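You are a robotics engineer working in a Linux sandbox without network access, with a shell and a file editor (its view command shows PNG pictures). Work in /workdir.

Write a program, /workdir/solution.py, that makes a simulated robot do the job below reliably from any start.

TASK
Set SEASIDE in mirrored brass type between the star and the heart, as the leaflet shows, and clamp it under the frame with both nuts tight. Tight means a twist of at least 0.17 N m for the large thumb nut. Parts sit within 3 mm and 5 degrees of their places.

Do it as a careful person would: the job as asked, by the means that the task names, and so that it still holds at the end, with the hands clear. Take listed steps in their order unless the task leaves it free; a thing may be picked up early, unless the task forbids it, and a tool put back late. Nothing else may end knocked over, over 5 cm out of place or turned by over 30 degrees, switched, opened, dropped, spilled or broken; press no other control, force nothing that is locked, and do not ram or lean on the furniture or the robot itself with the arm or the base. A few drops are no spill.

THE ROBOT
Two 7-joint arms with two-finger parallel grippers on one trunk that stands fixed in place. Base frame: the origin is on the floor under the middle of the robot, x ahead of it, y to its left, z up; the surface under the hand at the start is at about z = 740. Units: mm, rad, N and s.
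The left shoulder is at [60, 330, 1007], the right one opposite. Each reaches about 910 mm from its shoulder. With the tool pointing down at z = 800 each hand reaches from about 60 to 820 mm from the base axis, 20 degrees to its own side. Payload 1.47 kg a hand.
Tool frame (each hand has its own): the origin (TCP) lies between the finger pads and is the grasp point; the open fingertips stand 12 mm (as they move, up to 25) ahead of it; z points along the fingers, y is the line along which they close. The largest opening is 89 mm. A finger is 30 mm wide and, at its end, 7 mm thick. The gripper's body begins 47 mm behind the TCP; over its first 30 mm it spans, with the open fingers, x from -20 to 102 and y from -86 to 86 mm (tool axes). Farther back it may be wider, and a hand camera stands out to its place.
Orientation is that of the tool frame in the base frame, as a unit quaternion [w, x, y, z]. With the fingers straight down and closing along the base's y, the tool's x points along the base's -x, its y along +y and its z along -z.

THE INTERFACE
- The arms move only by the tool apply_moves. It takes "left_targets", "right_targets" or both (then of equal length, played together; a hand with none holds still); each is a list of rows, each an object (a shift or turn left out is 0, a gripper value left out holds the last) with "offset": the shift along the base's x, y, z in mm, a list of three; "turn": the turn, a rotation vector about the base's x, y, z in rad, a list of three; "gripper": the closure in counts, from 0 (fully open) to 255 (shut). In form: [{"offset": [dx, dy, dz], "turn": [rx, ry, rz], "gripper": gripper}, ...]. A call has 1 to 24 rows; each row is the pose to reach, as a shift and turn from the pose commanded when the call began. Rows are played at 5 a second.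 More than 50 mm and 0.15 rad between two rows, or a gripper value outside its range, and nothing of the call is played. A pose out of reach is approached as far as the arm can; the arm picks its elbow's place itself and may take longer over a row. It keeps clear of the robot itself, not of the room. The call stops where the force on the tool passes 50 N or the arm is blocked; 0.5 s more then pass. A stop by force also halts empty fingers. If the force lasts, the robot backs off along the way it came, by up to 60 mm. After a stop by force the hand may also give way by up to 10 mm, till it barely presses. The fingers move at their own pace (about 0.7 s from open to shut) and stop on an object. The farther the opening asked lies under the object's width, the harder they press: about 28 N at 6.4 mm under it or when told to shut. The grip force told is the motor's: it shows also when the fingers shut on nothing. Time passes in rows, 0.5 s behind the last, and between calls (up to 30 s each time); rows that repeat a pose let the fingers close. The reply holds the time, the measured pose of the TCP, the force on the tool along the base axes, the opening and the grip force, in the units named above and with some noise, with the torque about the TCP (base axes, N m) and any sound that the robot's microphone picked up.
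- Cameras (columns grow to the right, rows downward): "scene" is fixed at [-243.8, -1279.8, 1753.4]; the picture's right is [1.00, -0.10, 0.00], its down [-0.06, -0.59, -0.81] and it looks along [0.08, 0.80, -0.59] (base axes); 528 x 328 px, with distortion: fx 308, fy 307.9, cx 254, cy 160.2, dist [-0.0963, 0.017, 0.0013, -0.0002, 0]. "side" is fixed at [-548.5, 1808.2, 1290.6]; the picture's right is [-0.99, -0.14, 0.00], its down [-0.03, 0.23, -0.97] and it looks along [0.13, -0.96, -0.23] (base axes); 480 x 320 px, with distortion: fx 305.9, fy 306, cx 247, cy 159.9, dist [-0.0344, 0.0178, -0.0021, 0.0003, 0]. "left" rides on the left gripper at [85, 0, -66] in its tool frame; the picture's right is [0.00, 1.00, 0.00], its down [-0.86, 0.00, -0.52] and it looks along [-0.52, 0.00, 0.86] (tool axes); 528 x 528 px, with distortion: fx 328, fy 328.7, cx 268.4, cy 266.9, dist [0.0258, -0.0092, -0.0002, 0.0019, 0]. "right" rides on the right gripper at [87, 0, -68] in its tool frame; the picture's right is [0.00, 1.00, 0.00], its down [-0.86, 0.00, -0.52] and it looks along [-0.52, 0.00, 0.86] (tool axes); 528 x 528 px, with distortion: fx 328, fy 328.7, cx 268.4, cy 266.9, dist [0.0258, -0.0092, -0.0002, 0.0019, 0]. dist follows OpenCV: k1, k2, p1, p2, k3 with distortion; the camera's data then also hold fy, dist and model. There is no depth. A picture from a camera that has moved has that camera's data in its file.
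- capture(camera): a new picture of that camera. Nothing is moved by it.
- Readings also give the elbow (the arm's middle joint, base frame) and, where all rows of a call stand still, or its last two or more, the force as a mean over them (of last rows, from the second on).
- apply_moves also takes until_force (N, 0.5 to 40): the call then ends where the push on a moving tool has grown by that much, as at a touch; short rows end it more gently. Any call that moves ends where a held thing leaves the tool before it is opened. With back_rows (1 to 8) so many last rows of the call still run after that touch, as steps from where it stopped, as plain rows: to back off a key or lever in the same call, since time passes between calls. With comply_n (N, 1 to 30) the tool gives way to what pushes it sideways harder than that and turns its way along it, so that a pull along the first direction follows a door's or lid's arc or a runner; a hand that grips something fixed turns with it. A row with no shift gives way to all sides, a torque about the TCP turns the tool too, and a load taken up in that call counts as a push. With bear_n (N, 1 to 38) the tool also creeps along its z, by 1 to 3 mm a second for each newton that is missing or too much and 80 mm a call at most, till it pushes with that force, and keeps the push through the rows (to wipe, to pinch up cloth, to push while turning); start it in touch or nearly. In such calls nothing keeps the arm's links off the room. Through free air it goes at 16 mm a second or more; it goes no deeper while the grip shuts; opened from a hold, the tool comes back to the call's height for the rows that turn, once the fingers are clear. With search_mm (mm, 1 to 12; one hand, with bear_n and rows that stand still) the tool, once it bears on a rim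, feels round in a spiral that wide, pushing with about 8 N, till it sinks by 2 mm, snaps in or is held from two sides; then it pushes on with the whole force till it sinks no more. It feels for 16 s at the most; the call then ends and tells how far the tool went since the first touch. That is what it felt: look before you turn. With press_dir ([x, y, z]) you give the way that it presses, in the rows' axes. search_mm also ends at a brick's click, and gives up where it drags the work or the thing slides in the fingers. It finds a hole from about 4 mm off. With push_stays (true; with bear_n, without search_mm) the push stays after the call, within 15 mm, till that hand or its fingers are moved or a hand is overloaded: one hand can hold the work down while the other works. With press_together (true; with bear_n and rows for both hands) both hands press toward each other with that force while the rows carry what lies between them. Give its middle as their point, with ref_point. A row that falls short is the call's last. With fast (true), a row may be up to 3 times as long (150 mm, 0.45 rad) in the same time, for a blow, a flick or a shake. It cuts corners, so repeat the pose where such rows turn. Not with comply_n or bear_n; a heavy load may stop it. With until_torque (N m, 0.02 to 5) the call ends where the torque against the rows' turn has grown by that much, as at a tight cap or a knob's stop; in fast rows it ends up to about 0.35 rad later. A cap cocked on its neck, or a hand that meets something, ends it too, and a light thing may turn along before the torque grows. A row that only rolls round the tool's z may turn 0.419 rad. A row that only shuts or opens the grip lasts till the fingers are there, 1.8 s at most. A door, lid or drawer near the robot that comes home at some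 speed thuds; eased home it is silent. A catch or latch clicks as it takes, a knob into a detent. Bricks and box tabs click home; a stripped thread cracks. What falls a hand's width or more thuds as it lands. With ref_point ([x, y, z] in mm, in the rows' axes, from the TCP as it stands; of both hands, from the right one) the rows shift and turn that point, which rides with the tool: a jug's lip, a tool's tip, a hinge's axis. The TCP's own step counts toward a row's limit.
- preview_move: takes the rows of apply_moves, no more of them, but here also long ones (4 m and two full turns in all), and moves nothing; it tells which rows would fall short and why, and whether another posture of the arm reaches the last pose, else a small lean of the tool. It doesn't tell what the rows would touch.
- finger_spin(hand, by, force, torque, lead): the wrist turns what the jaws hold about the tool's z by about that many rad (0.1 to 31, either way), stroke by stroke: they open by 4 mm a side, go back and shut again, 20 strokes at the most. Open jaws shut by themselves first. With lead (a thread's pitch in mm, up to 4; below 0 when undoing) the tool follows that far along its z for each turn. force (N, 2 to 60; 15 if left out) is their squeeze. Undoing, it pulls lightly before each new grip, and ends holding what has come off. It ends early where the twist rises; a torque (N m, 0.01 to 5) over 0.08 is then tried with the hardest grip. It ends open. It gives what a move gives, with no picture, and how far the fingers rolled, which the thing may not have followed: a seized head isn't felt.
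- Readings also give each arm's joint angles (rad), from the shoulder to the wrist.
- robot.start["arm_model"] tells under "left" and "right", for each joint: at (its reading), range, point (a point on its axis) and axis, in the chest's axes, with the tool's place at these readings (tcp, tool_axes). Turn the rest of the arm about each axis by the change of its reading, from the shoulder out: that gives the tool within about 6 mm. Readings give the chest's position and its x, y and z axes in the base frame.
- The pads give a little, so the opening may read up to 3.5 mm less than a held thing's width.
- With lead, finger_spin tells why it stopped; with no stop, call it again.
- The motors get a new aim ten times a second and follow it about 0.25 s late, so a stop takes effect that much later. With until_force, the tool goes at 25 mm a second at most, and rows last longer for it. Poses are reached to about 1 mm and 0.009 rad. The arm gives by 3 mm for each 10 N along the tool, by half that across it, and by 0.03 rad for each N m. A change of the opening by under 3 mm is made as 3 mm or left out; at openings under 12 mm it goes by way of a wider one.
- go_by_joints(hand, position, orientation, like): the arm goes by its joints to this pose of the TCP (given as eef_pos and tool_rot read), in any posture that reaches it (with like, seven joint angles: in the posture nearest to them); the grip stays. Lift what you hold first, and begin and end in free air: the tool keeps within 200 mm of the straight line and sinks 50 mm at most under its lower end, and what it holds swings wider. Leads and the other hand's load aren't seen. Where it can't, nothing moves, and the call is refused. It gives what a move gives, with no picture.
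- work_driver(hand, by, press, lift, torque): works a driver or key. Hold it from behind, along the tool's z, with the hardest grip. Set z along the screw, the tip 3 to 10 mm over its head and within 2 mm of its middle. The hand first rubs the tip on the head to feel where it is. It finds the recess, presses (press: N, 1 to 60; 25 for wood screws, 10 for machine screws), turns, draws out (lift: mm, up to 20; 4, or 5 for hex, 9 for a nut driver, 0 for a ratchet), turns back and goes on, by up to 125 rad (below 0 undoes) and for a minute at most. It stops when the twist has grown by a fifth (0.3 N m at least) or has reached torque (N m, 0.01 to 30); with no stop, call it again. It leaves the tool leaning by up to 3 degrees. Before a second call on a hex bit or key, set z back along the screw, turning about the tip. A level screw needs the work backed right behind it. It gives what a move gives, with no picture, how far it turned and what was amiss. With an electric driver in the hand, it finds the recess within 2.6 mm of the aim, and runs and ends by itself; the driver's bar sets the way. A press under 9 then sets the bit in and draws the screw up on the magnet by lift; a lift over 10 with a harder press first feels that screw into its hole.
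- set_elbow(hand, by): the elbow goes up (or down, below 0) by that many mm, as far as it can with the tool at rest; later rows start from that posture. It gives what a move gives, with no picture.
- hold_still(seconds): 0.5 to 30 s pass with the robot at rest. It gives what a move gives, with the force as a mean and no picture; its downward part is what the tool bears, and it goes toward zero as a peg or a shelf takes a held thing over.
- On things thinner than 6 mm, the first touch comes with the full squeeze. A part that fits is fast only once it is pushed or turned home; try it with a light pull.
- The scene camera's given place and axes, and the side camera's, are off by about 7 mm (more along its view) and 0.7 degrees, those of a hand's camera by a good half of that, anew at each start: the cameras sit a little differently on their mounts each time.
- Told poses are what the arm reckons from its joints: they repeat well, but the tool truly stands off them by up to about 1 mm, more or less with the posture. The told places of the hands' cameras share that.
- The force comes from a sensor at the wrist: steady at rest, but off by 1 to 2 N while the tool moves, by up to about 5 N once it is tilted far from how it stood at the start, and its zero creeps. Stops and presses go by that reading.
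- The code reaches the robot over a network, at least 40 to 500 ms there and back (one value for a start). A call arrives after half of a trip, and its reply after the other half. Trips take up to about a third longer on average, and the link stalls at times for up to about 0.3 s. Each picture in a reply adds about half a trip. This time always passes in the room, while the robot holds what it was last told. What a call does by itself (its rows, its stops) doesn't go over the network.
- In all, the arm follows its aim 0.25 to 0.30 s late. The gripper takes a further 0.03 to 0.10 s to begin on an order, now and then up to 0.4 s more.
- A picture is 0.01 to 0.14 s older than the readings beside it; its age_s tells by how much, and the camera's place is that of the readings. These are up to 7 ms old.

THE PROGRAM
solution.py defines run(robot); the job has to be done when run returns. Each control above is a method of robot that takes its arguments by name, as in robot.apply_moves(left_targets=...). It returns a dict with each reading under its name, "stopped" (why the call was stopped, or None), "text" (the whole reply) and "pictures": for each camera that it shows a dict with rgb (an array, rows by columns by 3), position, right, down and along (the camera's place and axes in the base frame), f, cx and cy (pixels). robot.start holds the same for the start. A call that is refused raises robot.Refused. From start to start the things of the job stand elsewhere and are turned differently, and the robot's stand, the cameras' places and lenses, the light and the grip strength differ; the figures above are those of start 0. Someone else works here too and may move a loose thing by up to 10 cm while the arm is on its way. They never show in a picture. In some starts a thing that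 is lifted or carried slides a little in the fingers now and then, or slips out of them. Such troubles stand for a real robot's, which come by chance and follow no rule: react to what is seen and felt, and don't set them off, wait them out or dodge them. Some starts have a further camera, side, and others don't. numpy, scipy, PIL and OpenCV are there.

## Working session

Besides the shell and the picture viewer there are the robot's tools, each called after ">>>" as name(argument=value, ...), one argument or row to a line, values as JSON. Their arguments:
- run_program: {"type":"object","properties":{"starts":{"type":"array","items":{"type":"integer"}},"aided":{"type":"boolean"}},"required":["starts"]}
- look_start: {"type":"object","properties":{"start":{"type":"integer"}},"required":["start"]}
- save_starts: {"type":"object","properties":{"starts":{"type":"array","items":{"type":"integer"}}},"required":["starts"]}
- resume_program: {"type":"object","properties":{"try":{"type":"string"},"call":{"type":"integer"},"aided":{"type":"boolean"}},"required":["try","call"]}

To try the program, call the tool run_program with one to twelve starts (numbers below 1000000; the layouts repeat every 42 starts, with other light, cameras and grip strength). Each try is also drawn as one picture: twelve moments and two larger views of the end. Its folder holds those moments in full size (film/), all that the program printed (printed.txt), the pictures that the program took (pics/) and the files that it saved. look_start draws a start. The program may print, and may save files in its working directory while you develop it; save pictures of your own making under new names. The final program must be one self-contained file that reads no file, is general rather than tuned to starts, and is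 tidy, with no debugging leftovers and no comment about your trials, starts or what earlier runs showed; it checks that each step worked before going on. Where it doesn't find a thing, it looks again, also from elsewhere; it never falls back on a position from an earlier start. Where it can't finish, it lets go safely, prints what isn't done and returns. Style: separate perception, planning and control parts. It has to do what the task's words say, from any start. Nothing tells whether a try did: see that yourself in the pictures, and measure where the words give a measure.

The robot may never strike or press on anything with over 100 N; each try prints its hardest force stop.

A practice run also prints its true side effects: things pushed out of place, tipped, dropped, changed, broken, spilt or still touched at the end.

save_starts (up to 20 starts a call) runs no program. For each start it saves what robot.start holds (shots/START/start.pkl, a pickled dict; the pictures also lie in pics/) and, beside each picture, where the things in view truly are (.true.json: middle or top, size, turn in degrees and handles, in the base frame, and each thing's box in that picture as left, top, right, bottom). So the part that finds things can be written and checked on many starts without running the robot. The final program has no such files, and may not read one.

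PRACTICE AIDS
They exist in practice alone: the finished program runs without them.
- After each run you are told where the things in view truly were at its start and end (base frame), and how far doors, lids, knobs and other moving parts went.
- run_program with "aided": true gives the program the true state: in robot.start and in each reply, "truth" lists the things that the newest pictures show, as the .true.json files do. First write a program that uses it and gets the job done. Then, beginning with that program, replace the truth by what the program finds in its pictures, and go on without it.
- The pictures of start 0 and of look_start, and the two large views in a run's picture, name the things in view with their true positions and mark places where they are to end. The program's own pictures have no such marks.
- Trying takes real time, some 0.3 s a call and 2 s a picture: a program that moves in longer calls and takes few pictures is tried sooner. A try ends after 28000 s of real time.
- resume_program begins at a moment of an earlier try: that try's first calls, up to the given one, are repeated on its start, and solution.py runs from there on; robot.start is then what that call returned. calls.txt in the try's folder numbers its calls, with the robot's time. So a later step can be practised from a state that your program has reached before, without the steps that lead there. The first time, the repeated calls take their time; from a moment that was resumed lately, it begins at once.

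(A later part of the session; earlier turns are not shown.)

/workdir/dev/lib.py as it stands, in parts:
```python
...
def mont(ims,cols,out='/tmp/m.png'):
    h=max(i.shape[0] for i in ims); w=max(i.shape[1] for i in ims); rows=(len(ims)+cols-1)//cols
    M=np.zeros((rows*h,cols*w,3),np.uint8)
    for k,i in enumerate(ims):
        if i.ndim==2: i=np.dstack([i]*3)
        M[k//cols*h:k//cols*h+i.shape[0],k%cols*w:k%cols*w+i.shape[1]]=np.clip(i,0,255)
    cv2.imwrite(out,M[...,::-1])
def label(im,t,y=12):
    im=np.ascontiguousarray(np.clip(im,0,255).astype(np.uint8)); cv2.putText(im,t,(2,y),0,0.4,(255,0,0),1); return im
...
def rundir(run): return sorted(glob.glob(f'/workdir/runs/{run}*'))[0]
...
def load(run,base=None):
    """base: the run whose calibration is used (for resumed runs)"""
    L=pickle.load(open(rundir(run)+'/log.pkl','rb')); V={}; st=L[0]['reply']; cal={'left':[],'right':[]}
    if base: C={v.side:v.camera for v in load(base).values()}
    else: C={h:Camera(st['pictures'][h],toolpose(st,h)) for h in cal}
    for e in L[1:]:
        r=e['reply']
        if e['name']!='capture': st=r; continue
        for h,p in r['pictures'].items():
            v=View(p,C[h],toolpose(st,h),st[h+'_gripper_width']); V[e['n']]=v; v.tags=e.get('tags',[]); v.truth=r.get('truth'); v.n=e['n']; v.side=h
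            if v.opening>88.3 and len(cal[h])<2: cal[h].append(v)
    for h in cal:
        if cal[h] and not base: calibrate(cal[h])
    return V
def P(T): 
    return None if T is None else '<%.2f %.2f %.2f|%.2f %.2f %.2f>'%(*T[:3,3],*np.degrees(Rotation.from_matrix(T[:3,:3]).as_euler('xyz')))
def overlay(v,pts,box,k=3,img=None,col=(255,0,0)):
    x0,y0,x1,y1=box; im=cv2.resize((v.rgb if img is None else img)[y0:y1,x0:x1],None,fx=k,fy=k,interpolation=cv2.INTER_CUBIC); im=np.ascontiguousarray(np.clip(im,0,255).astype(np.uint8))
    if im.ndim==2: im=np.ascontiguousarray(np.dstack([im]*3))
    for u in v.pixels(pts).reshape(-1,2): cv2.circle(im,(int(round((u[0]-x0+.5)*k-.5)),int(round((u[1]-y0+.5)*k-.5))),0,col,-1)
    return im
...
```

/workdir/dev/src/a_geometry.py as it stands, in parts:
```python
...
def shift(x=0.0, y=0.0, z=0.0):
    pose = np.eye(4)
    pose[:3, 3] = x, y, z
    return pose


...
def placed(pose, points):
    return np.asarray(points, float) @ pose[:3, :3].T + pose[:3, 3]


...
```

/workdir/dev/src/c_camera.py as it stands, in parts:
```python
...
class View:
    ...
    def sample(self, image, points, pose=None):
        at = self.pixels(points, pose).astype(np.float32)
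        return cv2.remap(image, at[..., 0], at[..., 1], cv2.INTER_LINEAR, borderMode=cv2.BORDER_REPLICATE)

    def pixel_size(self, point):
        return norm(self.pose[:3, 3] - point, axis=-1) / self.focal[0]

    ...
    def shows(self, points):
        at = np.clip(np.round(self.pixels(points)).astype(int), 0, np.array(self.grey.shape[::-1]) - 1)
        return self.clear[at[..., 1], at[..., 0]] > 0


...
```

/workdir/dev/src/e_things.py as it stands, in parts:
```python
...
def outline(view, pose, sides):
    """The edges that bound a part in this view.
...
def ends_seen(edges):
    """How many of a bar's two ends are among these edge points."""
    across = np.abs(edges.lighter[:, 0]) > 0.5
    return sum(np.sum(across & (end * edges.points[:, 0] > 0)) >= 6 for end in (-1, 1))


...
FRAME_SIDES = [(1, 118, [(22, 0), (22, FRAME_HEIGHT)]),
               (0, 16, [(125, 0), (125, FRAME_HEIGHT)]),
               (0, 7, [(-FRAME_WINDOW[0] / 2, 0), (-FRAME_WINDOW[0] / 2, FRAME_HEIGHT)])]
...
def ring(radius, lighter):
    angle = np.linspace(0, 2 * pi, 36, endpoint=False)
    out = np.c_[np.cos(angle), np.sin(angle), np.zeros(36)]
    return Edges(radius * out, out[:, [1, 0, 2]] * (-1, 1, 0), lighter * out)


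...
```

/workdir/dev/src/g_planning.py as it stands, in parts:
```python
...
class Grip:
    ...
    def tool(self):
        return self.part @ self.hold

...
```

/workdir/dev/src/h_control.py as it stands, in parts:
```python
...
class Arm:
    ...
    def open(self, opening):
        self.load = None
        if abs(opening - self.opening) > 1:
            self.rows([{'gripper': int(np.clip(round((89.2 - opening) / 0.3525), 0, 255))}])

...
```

View /tmp/m.png

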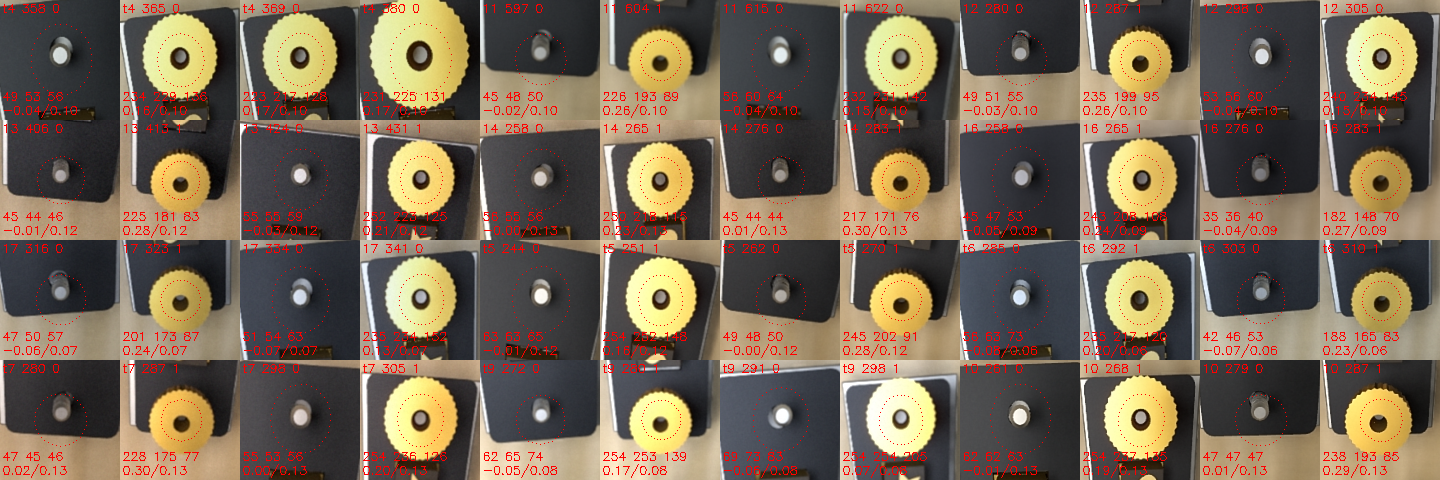

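```bash
cd /workdir/runs && for s in 4 11 12 13 14 16 17; do echo == $s; grep -E "held frame|# [0-9]+ off|ends|lay_frame|clamp frame|# [0-9]+ frame" 021_start$s/trace.txt | awk '/snapshot lay_frame/{f=1} f' | sed -E 's/^(T [0-9]+) .*(clamp frame[^;]*).*/\1 \2/' | cut -c1-120 | head -16; grep -E "insert" 021_start$s/trace.txt | sed -n 10p; done
```

```text
== 4
# 211 snapshot lay_frame
# 216 frame <655.3 -370.3 758.9|0.0 0.0 79.8> 0.97 0.32 2
# 220 frame <651.3 -368.5 756.7|0.0 0.0 81.8> 0.98 0.97 2
T 228 clamp frame(651.0, -368.0, 793.0) y-98.0 t0
# 228 held frame <6.0 -0.1 0.3|-0.0 -0.2 0.1> 0.90 0
T 231 clamp frame(400.0, -50.0, 792.0) y-86.0 t0
# 231 held frame <-0.0 -0.0 -0.0|0.0 0.0 -0.0> 0.89 0
# 231 off <-0.6 0.5 29.3|0.0 0.2 0.1>
T 234 clamp frame(399.0, -50.0, 787.0) y-86.0 t0
# 234 held frame <0.0 0.0 0.0|0.0 -0.0 0.0> 0.89 0
# 234 off <-0.3 -0.5 23.7|0.0 0.2 0.1>
T 267 clamp frame(401.0, -53.0, 793.0) y-86.0 t0
# 267 held frame <-0.0 0.0 0.4|0.0 -0.2 0.0> 0.90 0
T 270 clamp frame(400.0, -50.0, 793.0) y-86.0 t0
# 270 held frame <0.0 0.0 0.0|0.0 -0.0 0.0> 0.89 0
# 270 off <0.1 0.5 29.6|0.1 -0.1 0.1>
# 342 insert 14 0.10 <-4.0 0.0 -0.1|-0.1 -0.1 -0.1>
== 11
# 260 snapshot lay_frame
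# 265 frame <648.2 -373.9 756.5|0.0 0.0 89.7> 0.97 0.57 2
T 272 clamp frame(648.0, -374.0, 793.0) y-90.0 t0
# 272 held frame <4.5 -0.1 0.2|0.0 -0.0 -0.2> 0.84 0
T 275 clamp frame(399.0, -82.0, 793.0) y-94.0 t0
# 275 held frame <0.0 -0.0 -0.1|0.0 0.0 0.0> 0.94 0
# 275 off <1.8 -0.7 29.1|-0.2 0.4 0.1>
T 278 clamp frame(400.0, -80.0, 787.0) y-94.0 t0
# 278 held frame <-0.0 0.0 0.0|-0.0 -0.0 0.0> 0.92 0
# 278 off <-0.2 -0.2 23.7|-0.2 0.4 -0.3>
T 311 clamp frame(400.0, -79.0, 793.0) y-94.0 t0
# 311 held frame <-0.0 0.0 0.4|0.0 -0.3 0.1> 0.94 0
T 314 clamp frame(400.0, -81.0, 793.0) y-94.0 t0
# 314 held frame <0.0 0.0 -0.0|-0.0 0.0 0.0> 0.94 0
# 314 off <0.4 0.4 29.8|0.0 -0.2 0.1>
# 317 held frame <0.0 0.0 0.0|0.0 -0.0 0.0> 0.93 0
# 581 insert 12 -0.12 <-3.1 0.0 0.1|-0.0 -0.0 -0.2>
== 12
# 219 snapshot lay_frame
# 224 frame <753.2 -204.9 774.8|0.0 0.0 94.1> 0.86 0.86 1
# 228 frame <752.5 -232.7 755.5|0.0 0.0 94.3> 0.90 0.96 2
T 236 clamp frame(752.0, -231.0, 794.0) y-86.0 t0
# 236 held frame <3.5 0.0 0.6|-0.0 0.1 -0.1> 0.90 0
T 239 clamp frame(399.0, 66.0, 793.0) y-88.0 t0
# 239 held frame <0.0 0.0 -0.0|-0.0 -0.0 -0.0> 0.91 0
# 239 off <0.3 0.1 29.4|-0.0 -0.0 0.3>
T 242 clamp frame(399.0, 66.0, 787.0) y-88.0 t0
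# 242 held frame <0.0 -0.0 0.0|0.0 -0.0 -0.0> 0.91 0
# 242 off <-0.2 0.1 23.7|0.0 -0.0 0.2>
T 267 clamp frame(399.0, 63.0, 763.0) y-88.0 t0
# 267 ends [[-112.00 -0.21 0.17] [112.00 0.29 0.24]] 0.94
# 264 insert 10 -0.10 <-3.0 -0.1 0.1|-0.1 0.2 -0.2>
== 13
# 223 snapshot lay_frame
# 228 frame <661.4 -372.1 755.6|0.0 0.0 91.3> 0.99 0.31 2
# 232 frame <656.1 -373.9 755.2|0.0 0.0 93.6> 0.97 0.99 2
T 240 clamp frame(656.0, -374.0, 794.0) y-86.0 t0
# 240 held frame <6.5 -0.0 0.8|-0.0 0.3 -0.1> 0.95 0
T 243 clamp frame(400.0, -79.0, 793.0) y-95.0 t0
# 243 held frame <0.0 -0.0 -0.0|0.0 0.0 -0.0> 0.95 0
# 243 off <-0.4 0.0 29.8|0.1 0.1 0.1>
T 246 clamp frame(400.0, -80.0, 787.0) y-95.0 t0
# 246 held frame <0.0 -0.0 -0.0|0.0 0.0 -0.0> 0.92 0
# 246 off <0.3 0.3 23.9|0.1 0.1 0.1>
T 279 clamp frame(399.0, -83.0, 794.0) y-96.0 t0
# 279 held frame <0.0 -0.0 0.3|-0.1 0.1 -0.0> 0.93 0
T 282 clamp frame(400.0, -80.0, 793.0) y-96.0 t0
# 282 held frame <0.0 -0.0 -0.0|0.1 0.0 -0.0> 0.93 0
# 282 off <0.9 -0.1 29.6|0.0 0.2 -0.2>
# 390 insert 0 0.88 <0.3 0.4 -0.9|0.0 0.0 0.1>
== 14
# 221 snapshot lay_frame
# 226 frame <717.9 -315.3 747.8|0.0 0.0 103.6> 0.95 0.76 2
T 234 clamp frame(718.0, -315.0, 798.0) y-77.0 t3
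# 234 held frame <0.6 -0.0 4.4|0.4 2.5 0.0> 1.00 2
T 237 clamp frame(401.0, -25.0, 793.0) y-86.0 t1
# 237 held frame <-0.0 0.0 0.0|0.3 0.0 -0.0> 0.91 1
# 237 off <-1.5 1.2 29.5|0.4 0.1 0.2>
T 240 clamp frame(401.0, -27.0, 787.0) y-86.0 t0
# 240 held frame <-0.0 0.0 -0.0|0.3 0.0 -0.0> 0.91 1
# 240 off <0.1 0.8 23.6|0.4 -0.3 0.4>
T 245 clamp frame(400.0, -27.0, 763.0) y-87.0 t0
# 245 ends [[-111.99 0.40 -0.37] [112.01 -0.14 -0.86]] 0.93
# 242 insert 0 -0.34 <0.4 0.1 0.3|-0.1 0.2 0.1>
== 16
# 217 snapshot lay_frame
# 222 frame <767.3 -439.7 774.1|0.0 0.0 86.4> 0.96 0.68 1
# 226 frame <764.3 -465.8 756.4|0.0 0.0 86.4> 0.90 0.95 2
T 234 clamp frame(765.0, -464.0, 793.0) y-94.0 t0
# 234 held frame <-0.8 0.1 0.2|0.2 0.1 -0.0> 0.90 2
T 237 clamp frame(399.0, -148.0, 786.0) y-86.0 t3
# 237 held frame <0.0 -0.1 -7.2|0.2 2.6 -0.1> 0.96 1
# 237 off <-0.5 -0.2 22.3|0.1 2.7 -0.0>
T 240 clamp frame(399.0, -148.0, 787.0) y-86.0 t0
# 240 held frame <-0.0 -0.0 0.0|0.0 -0.0 0.0> 0.96 1
# 240 off <-0.3 -0.2 23.6|0.1 -0.2 -0.1>
T 245 clamp frame(400.0, -148.0, 763.0) y-86.0 t0
# 245 ends [[-112.00 0.53 0.20] [112.00 0.04 0.01]] 0.91
T 330 clamp frame(399.0, -148.0, 763.0) y-87.0 t0
T 378 clamp frame(400.0, -148.0, 763.0) y-87.0 t0
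# 242 insert 0 0.18 <0.3 0.3 -0.3|-0.1 -0.2 0.1>
== 17
# 272 snapshot lay_frame
# 277 frame <716.9 -301.3 755.4|0.0 0.0 87.3> 0.97 0.57 2
T 284 clamp frame(717.0, -302.0, 794.0) y-93.0 t0
# 284 held frame <4.0 0.1 0.7|0.0 0.1 -0.1> 0.94 0
T 287 clamp frame(399.0, 6.0, 794.0) y-86.0 t0
# 287 held frame <0.0 0.0 -0.1|-0.0 0.0 0.0> 0.92 0
# 287 off <0.2 -0.3 29.7|-0.0 -0.1 -0.0>
T 290 clamp frame(399.0, 6.0, 788.0) y-86.0 t0
# 290 held frame <-0.0 -0.0 0.0|0.0 -0.0 -0.0> 0.92 0
# 290 off <-0.0 -0.2 24.0|-0.0 -0.1 -0.1>
T 303 clamp frame(400.0, 4.0, 763.0) y-86.0 t0
# 303 ends [[-112.00 0.00 -0.06] [112.00 -0.68 -0.13]] 0.96
T 323 clamp frame(399.0, 4.0, 763.0) y-86.0 t0
# 300 insert 4 -0.20 <-2.0 -0.3 0.2|-0.1 0.0 0.1>
```

```bash
cd /workdir/dev && cat > /tmp/b.py <<'E'
from lib import *
ims=[]
for run in ['021_start4','021_start11','021_start12','021_start13','021_start14','021_start16']:
    V=load(run)
    v=[v for v in V.values() if any(t[0]=='inframe' for t in v.tags)][0]
    hold=[t for t in v.tags if t[0]=='inframe'][0][1]
    pose=v.tool@inv(hold)
    e=outline(v,pose,FRAME_SIDES)
    print(run,P(hold),P(v.camera.mount), ends_seen(e))
    ims.append(label(overlay(v,placed(pose,e.points),(0,0,528,528),1,img=np.clip(v.rgb*1.5,0,255)),run))
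mont(ims,3)
E
./py /tmp/b.py
```

```text
021_start4 <-14.94 0.00 18.20|180.00 0.00 180.00> <80.50 5.25 -61.60|-31.04 0.53 90.61> 1
021_start11 <-14.94 0.00 17.79|180.00 0.00 180.00> <84.21 0.02 -66.35|-31.34 -0.13 90.00> 1
021_start12 <-15.20 0.00 17.71|180.00 0.00 180.00> <85.86 -1.35 -65.91|-31.19 0.11 89.95> 1
021_start13 <-15.09 0.00 17.97|180.00 0.00 180.00> <88.36 0.98 -74.95|-31.12 0.35 90.21> 1
021_start14 <-13.93 0.00 23.16|180.00 0.00 180.00> <89.75 1.92 -75.54|-30.92 -0.03 89.88> 2
021_start16 <-18.80 0.00 20.10|180.00 10.00 180.00> <86.61 -1.85 -68.36|-31.00 -0.47 89.91> 2
```

View /tmp/m.png

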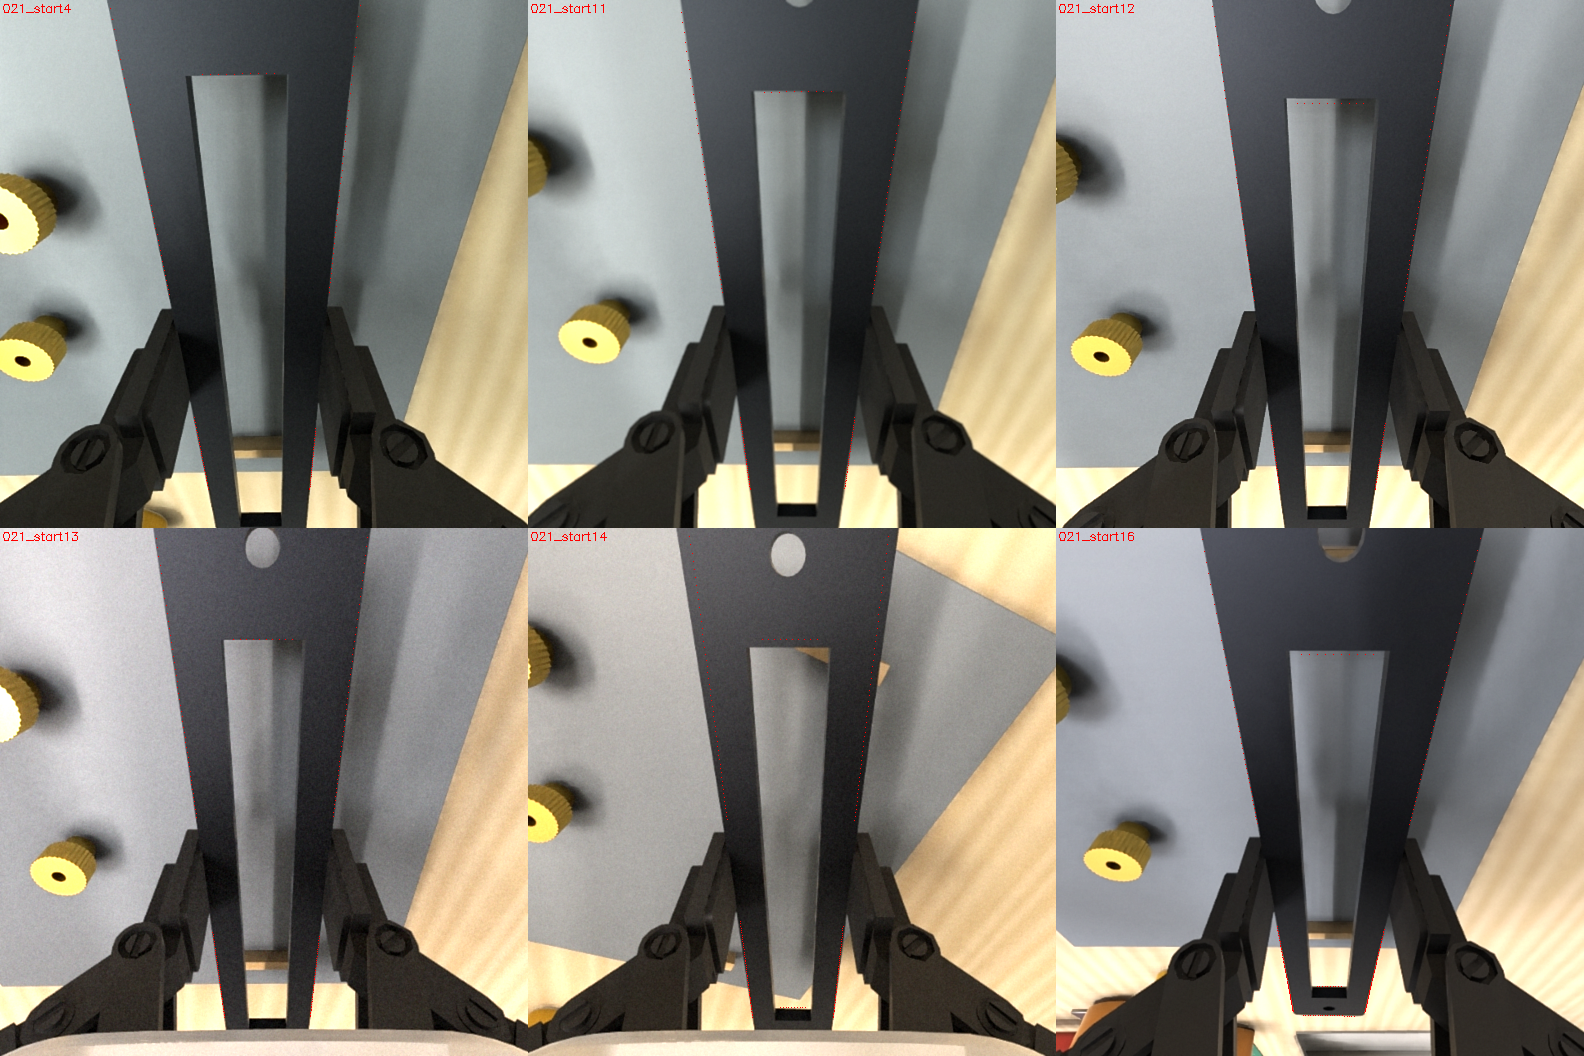

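```bash
cd /workdir/runs && awk '$2>=145 && $2<=215' 021_start15/trace.txt | cut -c1-250 | awk '!/row [0-9]:/' | head -70
```

```text
. 145 apply_moves l  229.7 [719.9, 105.1, 857.0] F [0.7, 0.0, 0.1] w 25.2 0.0  
. 146 apply_moves l {'until_force': 5} 233.6 [719.5, 105.8, 781.8] F [0.5, 0.1, 0.1] w 25.2 0.1  
. 147 apply_moves l  234.7 [719.5, 105.9, 781.7] F [0.5, 0.3, 0.0] w 18.1 27.9  
. 148 apply_moves l  235.9 [719.7, 105.7, 823.9] F [0.5, 0.2, -0.7] w 18.1 28.1  
. 149 apply_moves l  239.1 [392.1, -106.9, 824.7] F [0.7, 0.0, -0.5] w 18.1 27.9  
T 151 letter e type(392.0, -100.0, 802.0) y-87.0 t0
# 151 pockets <398.8 -143.5 740.0|0.0 0.0 -87.0> 0.79
. 152 apply_moves l  242.1 [401.7, -191.9, 824.3] F [0.5, 0.2, -0.7] w 18.1 27.9  
. 153 apply_moves l {'until_force': 5} 245.1 [401.7, -192.5, 787.6] F [-0.1, 0.9, 3.0] w 18.1 28.1  
# 153 insert 0 -0.10 <0.2 -0.3 0.1|0.2 0.2 -0.0>
. 154 apply_moves l  246.1 [401.5, -192.5, 785.4] F [0.5, -0.2, 0.0] w 30.0 0.0  
. 155 apply_moves l  247.5 [401.4, -192.2, 856.9] F [0.6, 0.3, -0.2] w 30.0 0.1  
. 156 apply_moves l  248.9 [393.2, -121.7, 856.5] F [0.4, 0.4, 0.0] w 30.0 0.0  
T 158 letter e type(401.0, -186.0, 766.0) y-87.0 t0
# 158 pockets <398.7 -143.3 740.0|0.0 0.0 -86.8> 0.95
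# 158 snapshot set_type 7
# 158 plan <776.8 115.9 747.3|0.0 0.0 167.3> <12.0 0.0 36.4|180.0 -8.0 180.0> 30 23.00
. 159 go_by_joints l  253.2 [703.4, 127.6, 857.4] F [0.6, -0.4, 0.0] w 30.0 0.1  
# 161 plan <776.6 116.2 747.3|0.0 0.0 167.5> <12.0 0.0 36.4|180.0 -8.0 180.0> 30 21.69
. 162 apply_moves l  255.8 [764.0, 117.8, 857.2] F [0.5, -0.3, -0.4] w 30.0 0.0  
. 163 apply_moves l {'until_force': 5} 260.6 [765.1, 119.1, 784.1] F [0.7, -0.4, 0.1] w 30.0 0.1  
. 164 apply_moves l  261.6 [765.0, 119.0, 783.9] F [0.5, -0.4, 0.0] w 18.1 27.5  
. 165 apply_moves l  262.8 [764.6, 119.1, 827.1] F [0.7, -0.2, -0.9] w 18.1 27.4  
. 166 apply_moves l  266.7 [416.8, -261.7, 826.1] F [-0.1, 0.2, -0.9] w 18.1 27.9  
# 166 SETBACK set_type [7] the left hand fell short: out of reach
. 167 apply_moves l  270.3 [764.0, 117.9, 826.8] F [1.0, -0.4, -0.9] w 18.1 27.4  
. 168 apply_moves l {'until_force': 4} 273.6 [765.3, 118.8, 783.8] F [0.5, -0.3, 1.8] w 18.1 27.5  
. 169 apply_moves l  274.6 [765.0, 119.2, 782.1] F [0.7, -0.3, 0.2] w 30.0 0.0  
. 170 apply_moves l  276.0 [764.4, 118.6, 857.4] F [0.6, -0.1, 0.0] w 30.0 0.0  
# 170 snapshot set_type 7
. 171 go_by_joints l  279.6 [402.3, -206.3, 857.1] F [0.7, 0.0, -0.2] w 30.0 0.2  
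. 172 apply_moves l  280.6 [410.3, -270.7, 857.7] F [0.4, 0.1, 0.3] w 30.0 0.1  
# 174 pockets <398.9 -144.3 740.0|0.0 0.0 -86.9> 1.00
. 175 go_by_joints l  288.2 [316.0, -270.9, 980.0] F [0.5, -0.3, -0.1] w 30.0 0.1  
. 176 apply_moves l  289.7 [316.0, -270.9, 980.0] F [0.4, -0.4, 0.0] w 88.8 0.0  
. 179 go_by_joints l  293.3 [289.7, -130.1, 980.0] F [0.0, -0.7, 0.2] w 88.8 0.1  
. 182 go_by_joints l  297.2 [409.1, -130.4, 980.3] F [0.7, 0.0, 0.2] w 88.8 0.1  
. 185 go_by_joints l  300.1 [529.0, -130.9, 980.3] F [0.8, -0.1, 0.3] w 88.8 0.1  
. 188 go_by_joints l  304.5 [290.4, 0.1, 979.7] F [0.8, 0.0, 0.1] w 88.8 0.0  
. 191 go_by_joints l  308.6 [409.5, -0.6, 979.8] F [0.6, -0.2, 0.2] w 88.8 0.1  
. 194 go_by_joints l  311.7 [530.1, 0.0, 980.3] F [0.7, 0.2, 0.0] w 88.8 0.2  
# 196 plan <778.7 115.6 747.3|0.0 0.0 169.1> <12.0 0.0 36.4|180.0 -8.0 180.0> 30 23.63
. 197 go_by_joints l  318.0 [704.9, 126.3, 856.0] F [0.8, -0.2, 0.2] w 88.8 0.1  
. 198 apply_moves l  319.2 [705.2, 125.5, 856.9] F [0.6, 0.0, 0.3] w 30.3 0.0  
# 200 plan <776.8 116.2 747.3|0.0 0.0 167.7> <12.0 0.0 36.4|180.0 -8.0 180.0> 30 21.70
. 201 apply_moves l  322.1 [765.1, 119.3, 856.8] F [0.5, 0.2, -0.1] w 30.7 0.1  
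. 202 apply_moves l {'until_force': 5} 325.9 [764.8, 119.2, 783.2] F [0.5, 0.0, 0.2] w 30.3 0.0  
. 203 apply_moves l  327.1 [764.8, 119.2, 783.4] F [0.8, 0.0, 0.5] w 18.1 27.6  
. 204 apply_moves l  328.3 [765.3, 118.8, 825.5] F [0.6, -0.2, -0.4] w 18.1 28.1  
. 205 apply_moves l  332.3 [416.5, -261.9, 825.8] F [0.8, 0.2, -0.2] w 18.1 27.9  
# 205 SETBACK set_type [7] the left hand fell short: out of reach
. 206 apply_moves l  336.3 [764.9, 119.3, 826.4] F [0.7, 0.0, -0.3] w 18.1 27.7  
. 207 apply_moves l {'until_force': 4} 339.5 [765.4, 119.4, 783.2] F [0.4, -0.1, 2.3] w 18.1 27.3  
. 208 apply_moves l  340.6 [765.1, 119.7, 781.1] F [0.6, 0.3, 0.2] w 30.0 0.0  
. 209 apply_moves l  342.0 [765.0, 119.6, 856.7] F [0.9, 0.1, 0.0] w 30.0 0.1  
# 209 snapshot set_type 7
. 210 go_by_joints l  345.6 [402.4, -207.2, 856.6] F [0.4, 0.4, 0.0] w 30.0 0.1  
. 211 apply_moves l  346.6 [409.9, -271.4, 856.6] F [0.7, 0.3, 0.3] w 30.0 0.1  
T 213 letter s type(778.0, 117.0, 760.0) y-12.0 t0
# 213 pockets <398.6 -144.3 740.0|0.0 0.0 -86.8> 1.00
. 214 go_by_joints l  354.1 [316.2, -271.5, 980.6] F [0.7, 0.0, 0.6] w 30.0 0.0  
. 215 apply_moves l  355.3 [315.9, -271.3, 979.4] F [0.7, 0.2, 0.2] w 88.8 0.1  
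```

```bash
cd /workdir/dev && cat > /tmp/b.py <<'E'
from lib import *
import json
L=pickle.load(open(rundir('021_start15')+'/log.pkl','rb'))
print([e['reply']['text'] for e in L if e['n']==166][0])
for s in range(42):
    T={}
    for f in glob.glob(f'/workdir/shots/{s}/**/*.true.json',recursive=True):
        d=json.load(open(f))
        for t in (d if isinstance(d,list) else d.get('things',d)): T[(t['name'],tuple(t.get('centre',t.get('top',()))))]=t
    if s==0: print([ (k,t.get('size')) for k,t in T.items() if 'type' not in k[0]])
    print(s,' '.join('%s(%d,%d)'%(k[0][:9].replace(' ','_'),*k[1][:2]) for k in sorted(T) if 'type' not in k[0] and 'nut' not in k[0] or 'holder' in k[0]), 'minx types',min(k[1][0] for k in T if k[0].endswith('type') or 'nut' in k[0]))
E
./py /tmp/b.py
```

```text
time: 266.7
left_eef_pos: [416.8, -261.7, 826.1]
left_tool_rot: [-0.049, 0.699, 0.711, 0.048]
left_force: [-0.1, 0.2, -0.9]
left_torque: [-0.01, -0.01, 0.01]
left_gripper_width: 18.1
left_finger_force: 27.9
left_joint angles: [1.1, 1.269, -0.22, 0.431, 0.14, 1.569, 2.601]
left_elbow: [203.9, 72.1, 1045.1]
left hand out of reach, approached as far as the arm can: row 16 (row 16: the arm is stretched; short by 11.0 mm and 0.035 rad)
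right_eef_pos: [349.8, -479.9, 999.7]
right_tool_rot: [0.001, 0.436, 0.9, 0.0]
right_force: [0.4, -0.6, -0.4]
right_torque: [0.09, 0.07, 0.0]
right_gripper_width: 71.8
right_finger_force: 0.1
right_joint angles: [-0.483, -0.517, 0.003, 2.428, 0.003, 1.229, -2.719]
right_elbow: [-28.0, -284.0, 1288.0]
left joints allow a turn about the tool's z of: [5.76, -0.524]
chest position: [-0.1, 0.0, 1007.1]
chest axes: [[1.0, 0.0, 0.0], [0.0, 1.0, 0.0], [0.0, 0.0, 1.0]]
[(('clamp frame', (666.0, -290.0, 756.0)), [250.0, 44.0, 6.0]), (('large thumb nut', (574.0, -247.0, 758.0)), [25.0, 25.0, 21.0]), (('large thumb nut', (567.0, -316.0, 758.0)), [25.0, 25.0, 21.0])]
0 clamp_fra(666,-290) type_hold(599,30) minx types 540.0
1 clamp_fra(661,-385) type_hold(575,-133) minx types 540.0
2 clamp_fra(662,-381) type_hold(611,-126) minx types 540.0
3 clamp_boa(656,-375) clamp_fra(711,-376) type_hold(613,-85) minx types 590.0
4 clamp_fra(651,-368) type_hold(582,-25) minx types 540.0
5 clamp_fra(722,-320) type_hold(605,-29) minx types 571.0
6 clamp_fra(749,-367) type_hold(708,-34) minx types 640.0
7 clamp_boa(654,-378) clamp_fra(708,-384) type_hold(664,-27) minx types 590.0
8 clamp_fra(749,-270) type_hold(740,73) minx types 640.0
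9 clamp_boa(637,-273) clamp_fra(692,-273) type_hold(663,8) minx types 590.0
10 clamp_boa(610,-330) clamp_fra(665,-330) type_hold(557,-39) minx types 540.0
11 clamp_boa(592,-373) clamp_fra(647,-374) type_hold(606,-118) minx types 540.0
12 clamp_boa(698,-236) clamp_fra(753,-231) type_hold(716,81) minx types 635.0
13 clamp_fra(658,-374) type_hold(557,-104) minx types 540.0
14 clamp_boa(645,-321) clamp_fra(719,-316) type_hold(607,9) minx types 590.0
15 clamp_fra(768,-445) type_hold(713,-123) minx types 640.0
16 clamp_fra(764,-465) type_hold(680,-128) minx types 640.0
17 clamp_boa(662,-299) clamp_fra(717,-301) type_hold(623,19) minx types 590.0
18 clamp_boa(601,-381) clamp_fra(656,-381) type_hold(595,-108) minx types 540.0
19 clamp_fra(647,-305) type_hold(583,-3) minx types 540.0
20 clamp_fra(761,-425) type_hold(674,-24) minx types 640.0
21 clamp_fra(765,-230) type_hold(697,97) minx types 639.0
22 clamp_fra(646,-239) type_hold(606,76) minx types 540.0
23 clamp_boa(587,-318) clamp_fra(642,-318) type_hold(642,37) minx types 540.0
24 clamp_fra(757,-356) type_hold(673,-57) minx types 640.0
25 clamp_fra(716,-412) type_hold(663,-120) minx types 590.0
26 clamp_fra(655,-301) type_hold(566,-9) minx types 540.0
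27 clamp_boa(612,-379) clamp_fra(667,-379) type_hold(611,-85) minx types 540.0
28 clamp_fra(706,-366) type_hold(663,-20) minx types 581.0
29 clamp_boa(703,-340) clamp_fra(758,-344) type_hold(696,-12) minx types 640.0
30 clamp_fra(662,-340) type_hold(608,-72) minx types 540.0
31 clamp_fra(647,-365) type_hold(603,-20) minx types 540.0
32 brown_car(388,-850) clamp_fra(751,-341) eyelet_ti(615,-575) red_tape_(499,-677) type_hold(694,-75) minx types 640.0
33 clamp_fra(664,-388) type_hold(545,-93) minx types 540.0
34 clamp_fra(707,-248) type_hold(649,-19) minx types 590.0
35 clamp_boa(594,-279) clamp_fra(649,-278) type_hold(646,36) minx types 540.0
36 clamp_boa(651,-412) clamp_fra(706,-411) type_hold(639,-133) minx types 590.0
37 clamp_fra(652,-408) type_hold(581,-108) minx types 540.0
38 clamp_boa(689,-341) clamp_fra(743,-344) type_hold(684,-40) minx types 640.0
39 clamp_boa(616,-289) clamp_fra(671,-288) type_hold(595,28) minx types 540.0
40 clamp_fra(707,-417) type_hold(624,-71) minx types 589.0
41 clamp_fra(643,-372) type_hold(619,-91) minx types 540.0
```

```bash
cd /workdir/dev && cat > /tmp/b.py <<'E'
from lib import *
ims=[]
for s in range(42):
    f=glob.glob(f'/workdir/shots/{s}/pics/*scene.png')
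    im=cv2.imread(f[0])[...,::-1]
    ims.append(label(cv2.resize(im[30:250,190:450],None,fx=0.85,fy=0.85,interpolation=cv2.INTER_AREA),str(s)))
mont(ims,7)
E
./py /tmp/b.py
```

```text
(no output)
```

View /tmp/m.png

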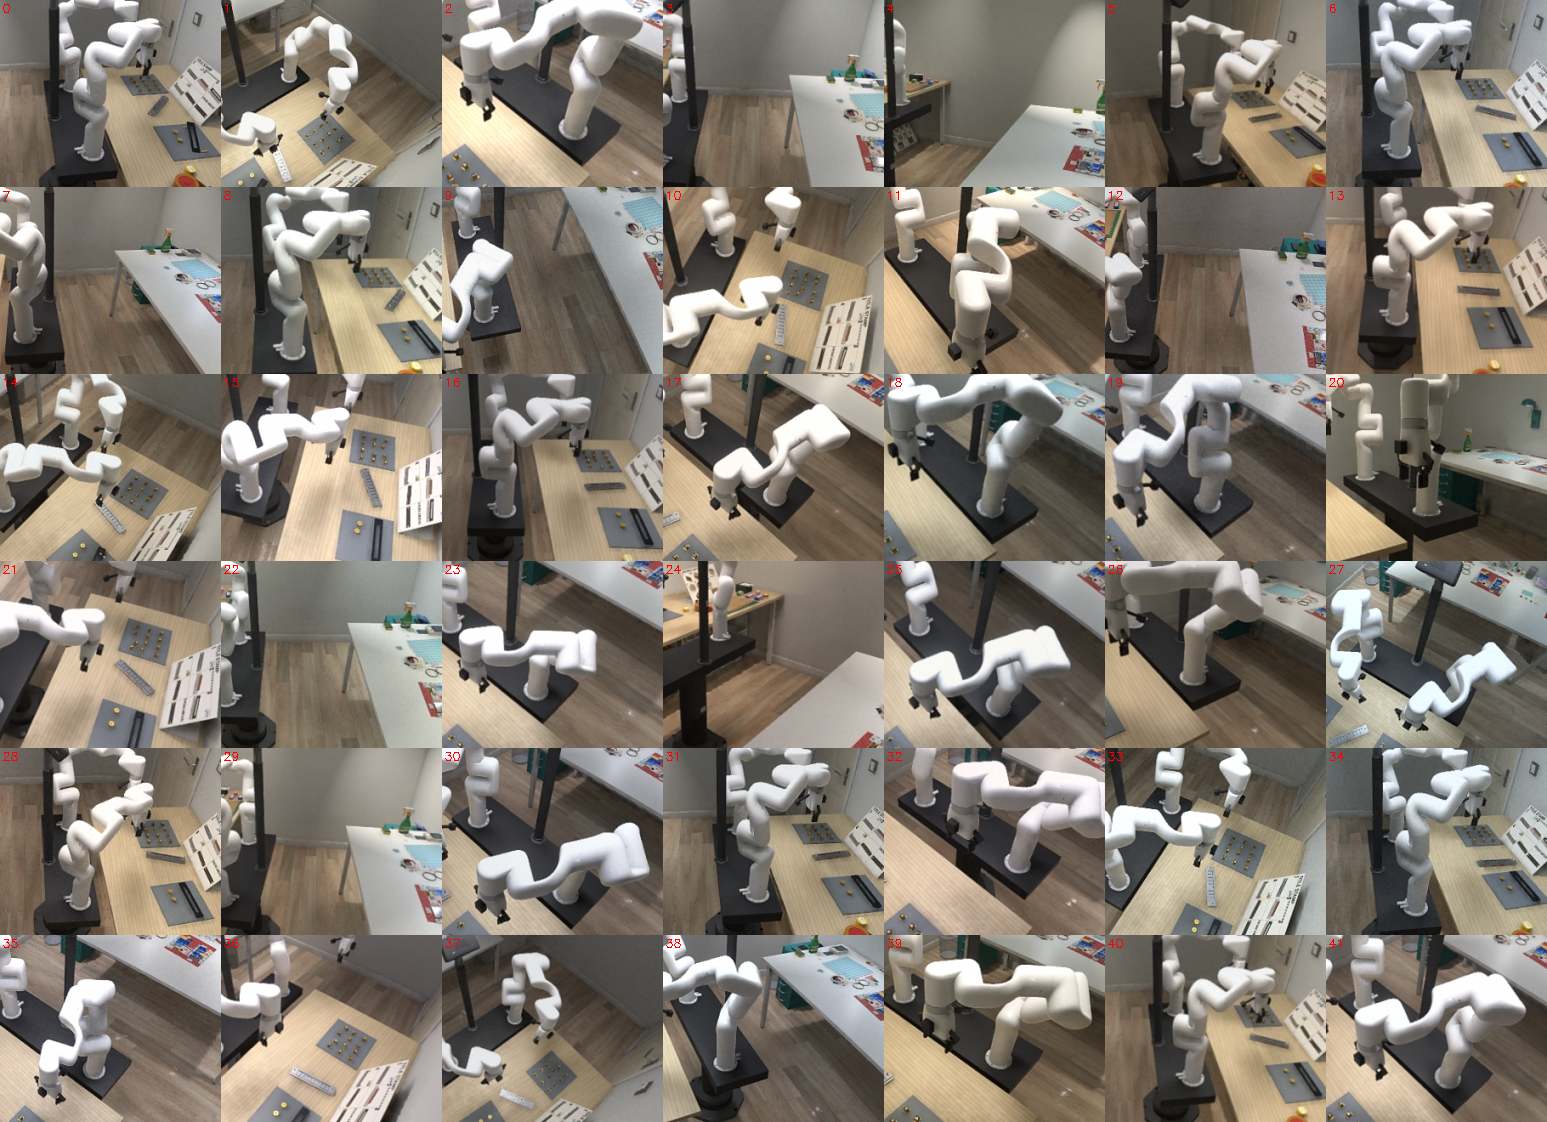

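```bash
cd /workdir/runs && for f in */trace.txt; do grep -n "slipped" $f | cut -d: -f1 | while read n; do echo "== $f"; head -$n $f | grep '^\.' | tail -4 | cut -c1-170 | sed -E 's/F \[[^]]*\]//'; tail -n +$n $f | grep '^T' | head -1 | cut -c1-150; done; done 2>/dev/null | head -90
```

```text
== 017_start3/trace.txt
. 125 apply_moves l {'until_force': 5} 208.8 [733.7, 170.6, 782.0]  w 30.0 0.0  
. 126 apply_moves l  209.8 [733.6, 170.7, 781.9]  w 18.0 27.6  
. 127 apply_moves l  211.2 [733.9, 171.1, 824.5]  w 18.0 28.2  
. 128 apply_moves l  213.4 [560.2, 11.5, 824.4]  w 0.0 21.6 row 7: the held thing left the tool 
T 134 letter s type(628.0, 65.0, 752.0) y91.0 t0
== 017_start3/trace.txt
. 206 apply_moves l {'until_force': 5} 358.9 [661.5, 110.5, 781.8]  w 30.0 0.0  
. 207 apply_moves l  359.9 [661.6, 110.4, 781.9]  w 18.0 27.6  
. 208 apply_moves l  361.1 [661.5, 110.4, 824.1]  w 18.0 28.1  
. 209 apply_moves l  363.5 [493.0, -102.5, 824.0]  w 0.0 21.3 row 8: the held thing left the tool 
T 215 star type(541.0, -36.0, 752.0) y-90.0 t0
== 019_start5/trace.txt
. 161 apply_moves l  299.9 [654.7, 287.9, 857.5]  w 30.3 0.2  
. 162 apply_moves l {'until_force': 5} 304.1 [654.9, 287.8, 782.2]  w 30.3 0.2  
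. 163 apply_moves l  305.6 [654.6, 287.8, 781.9]  w 18.0 22.8  
. 164 apply_moves l  307.1 [654.2, 287.7, 824.2]  w 0.0 17.2 row 3: the held thing left the tool 
T 170 letter s type(667.0, 288.0, 760.0) y-6.0 t0
== 020_start10/trace.txt
. 92 apply_moves l  169.3 [539.3, 281.5, 856.8]  w 30.0 0.2  
. 93 apply_moves l {'until_force': 5} 173.6 [539.2, 282.1, 781.5]  w 30.0 0.1  
. 94 apply_moves l  174.8 [539.2, 282.1, 781.8]  w 18.0 27.9  
. 95 apply_moves l  176.3 [539.1, 281.9, 825.2]  w 0.0 21.5 row 3: the held thing left the tool 
T 101 letter i type(538.0, 284.0, 760.0) y-107.0 t0
== 020_start11/trace.txt
. 171 apply_moves l  287.1 [628.4, 250.7, 857.2]  w 30.0 0.1  
. 172 apply_moves l {'until_force': 5} 291.1 [628.3, 250.4, 782.2]  w 30.0 0.0  
. 173 apply_moves l  292.1 [628.3, 250.5, 782.2]  w 17.9 27.9  
. 174 apply_moves l  293.4 [628.5, 250.3, 824.6]  w 0.0 21.7 row 3: the held thing left the tool 
T 180 letter s type(631.0, 245.0, 760.0) y110.0 t0
== 020_start6/trace.txt
. 103 apply_moves l {'until_force': 5} 196.7 [780.5, 288.5, 782.2]  w 30.0 0.1  
. 104 apply_moves l  197.9 [780.7, 288.6, 782.8]  w 17.6 27.9  
. 105 apply_moves l  199.3 [780.3, 288.8, 824.7]  w 17.6 28.4  
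. 106 apply_moves l  202.5 [573.6, 211.3, 825.1]  w 0.0 21.6 row 13: the held thing left the tool 
T 112 letter d type(615.0, 224.0, 760.0) y13.0 t0
== 021_start11/trace.txt
. 90 apply_moves l  140.1 [605.7, 177.4, 857.4]  w 30.0 0.0  
. 91 apply_moves l {'until_force': 5} 143.9 [604.5, 177.6, 781.1]  w 30.0 0.1  
. 92 apply_moves l  145.3 [604.5, 177.7, 781.3]  w 17.9 27.7  
. 93 apply_moves l  146.5 [604.6, 177.5, 823.8]  w 0.0 21.8 row 3: the held thing left the tool 
T 99 letter e type(608.0, 177.0, 760.0) y178.0 t0
== 021_start11/trace.txt
. 194 apply_moves l {'until_force': 5} 303.7 [601.0, 176.7, 781.5]  w 30.0 0.0  
. 195 apply_moves l  304.7 [601.0, 176.8, 781.4]  w 17.9 27.9  
. 196 apply_moves l  305.9 [601.0, 176.1, 824.3]  w 17.9 27.7  
. 197 apply_moves l  307.7 [507.1, 98.9, 823.9]  w 0.0 21.7 row 6: the held thing left the tool 
T 203 letter e type(548.0, 126.0, 760.0) y150.0 t0
== 021_start17/trace.txt
. 77 apply_moves l {'until_force': 5} 145.5 [590.7, 390.2, 781.9]  w 30.0 0.0  
. 78 apply_moves l  146.8 [590.8, 390.2, 782.2]  w 18.0 28.1  
. 79 apply_moves l  148.2 [590.2, 390.5, 825.0]  w 18.0 28.1  
. 80 apply_moves l  150.8 [520.4, 187.5, 825.2]  w 0.0 22.6 row 9: the held thing left the tool 
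T 86 letter e type(533.0, 245.0, 760.0) y-32.0 t0
== 021_start17/trace.txt
. 102 apply_moves l {'until_force': 5} 187.6 [604.2, 270.8, 782.3]  w 30.8 0.1  
. 103 apply_moves l  188.8 [604.7, 270.9, 782.4]  w 18.0 27.7  
. 104 apply_moves l  190.2 [605.2, 271.0, 825.2]  w 18.0 27.8  
. 105 apply_moves l  192.9 [407.2, 3.6, 824.5]  w 0.0 22.4 row 11: the held thing left the tool 
T 111 letter e type(453.0, 55.0, 752.0) y116.0 t0
```

```bash
cd /workdir/dev && cat > /tmp/b.py <<'E'
from lib import *
def yel(v): return (v.rgb[...,1]-v.rgb[...,2])/(3*v.grey+10)
for run in ['021_start4','021_start11','021_start12','021_start13','021_start14','021_start16','021_start17','020_start5','020_start6','020_start7','020_start9','020_start10']:
    V=load(run); R=[v for v in V.values() if v.side=='right']
    v=R[0]; g=v.grey[:200]; m=g>np.percentile(g,60)
    wood=(np.abs(v.warmth[:200]-v.camera.wood_warmth)<0.04)&m
    wy=np.median(yel(v)[:200][m]); hi=np.percentile(cv2.blur(yel(v),(3,3))[:200][wood],99)
    lows=[]
    for v in R:
        for t in v.truth or []:
            if 'nut' in t['name'] and t['centre'][2]<790 and t.get('tilt',0)<2:
                pts=placed(shift(*t['centre'])@shift(z=10.5),ring(8,1).points)
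                if v.shows(pts).all() and v.pixel_size(np.array(t['centre']))<1:
                    ok=v.sample(v.rgb[...,0],pts[None])[0]<=245
                    if ok.sum()>5: lows.append((np.percentile(v.sample(yel(v),pts[None])[0][ok],10),np.percentile(v.sample(v.warmth,pts[None])[0][ok],10)))
    lows=np.array(lows)
    print(run,'wood y %.3f hi %.3f warm %.3f'%(wy,hi,v.camera.wood_warmth),'nut y',np.sort(lows[:,0])[:4].round(3).tolist(),'w',np.sort(lows[:,1])[:4].round(3).tolist())
E
./py /tmp/b.py
```

```text
021_start4 wood y 0.070 hi 0.079 warm 0.099 nut y [0.10300000011920929, 0.10899999737739563, 0.11599999666213989, 0.11599999666213989] w [0.09399999678134918, 0.10000000149011612, 0.10700000077486038, 0.10700000077486038]
021_start11 wood y 0.070 hi 0.085 warm 0.103 nut y [0.04899999871850014, 0.1120000034570694, 0.1120000034570694, 0.1120000034570694] w [0.02800000086426735, 0.09399999678134918, 0.09600000083446503, 0.09700000286102295]
021_start12 wood y 0.061 hi 0.070 warm 0.097 nut y [0.06800000369548798, 0.07400000095367432, 0.07500000298023224, 0.07599999755620956] w [0.05299999937415123, 0.05900000035762787, 0.05999999865889549, 0.061000000685453415]
021_start13 wood y 0.063 hi 0.076 warm 0.115 nut y [0.18400000035762787, 0.1850000023841858, 0.1860000044107437, 0.18700000643730164] w [0.2759999930858612, 0.2759999930858612, 0.2770000100135803, 0.27799999713897705]
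021_start14 wood y 0.072 hi 0.081 warm 0.126 nut y [0.1899999976158142, 0.19300000369548798, 0.19499999284744263, 0.19499999284744263] w [0.2709999978542328, 0.2750000059604645, 0.28299999237060547, 0.2840000092983246]
021_start16 wood y 0.052 hi 0.061 warm 0.092 nut y [0.14300000667572021, 0.17800000309944153, 0.17900000512599945, 0.18000000715255737] w [0.1679999977350235, 0.24400000274181366, 0.24400000274181366, 0.24699999392032623]
021_start17 wood y 0.043 hi 0.052 warm 0.067 nut y [0.06400000303983688, 0.06700000166893005, 0.0689999982714653, 0.07199999690055847] w [0.050999999046325684, 0.052000001072883606, 0.05400000140070915, 0.057999998331069946]
020_start5 wood y 0.073 hi 0.081 warm 0.122 nut y [0.1979999989271164, 0.20100000500679016, 0.20100000500679016, 0.20200000703334808] w [0.2709999978542328, 0.28600001335144043, 0.28600001335144043, 0.2879999876022339]
020_start6 wood y 0.041 hi 0.051 warm 0.056 nut y [0.13699999451637268, 0.16300000250339508, 0.16699999570846558, 0.17800000309944153] w [0.1420000046491623, 0.19200000166893005, 0.22200000286102295, 0.22599999606609344]
020_start7 wood y 0.069 hi 0.077 warm 0.129 nut y [0.19200000166893005, 0.19300000369548798, 0.19300000369548798, 0.19499999284744263] w [0.2919999957084656, 0.29600000381469727, 0.296999990940094, 0.2980000078678131]
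020_start9 wood y 0.050 hi 0.060 warm 0.079 nut y [0.17900000512599945, 0.18199999630451202, 0.18299999833106995, 0.18299999833106995] w [0.24799999594688416, 0.2540000081062317, 0.2549999952316284, 0.25600001215934753]
020_start10 wood y 0.078 hi 0.090 warm 0.128 nut y [0.1809999942779541, 0.19699999690055847, 0.1979999989271164, 0.20000000298023224] w [0.2370000034570694, 0.2709999978542328, 0.27799999713897705, 0.2849999964237213]
```

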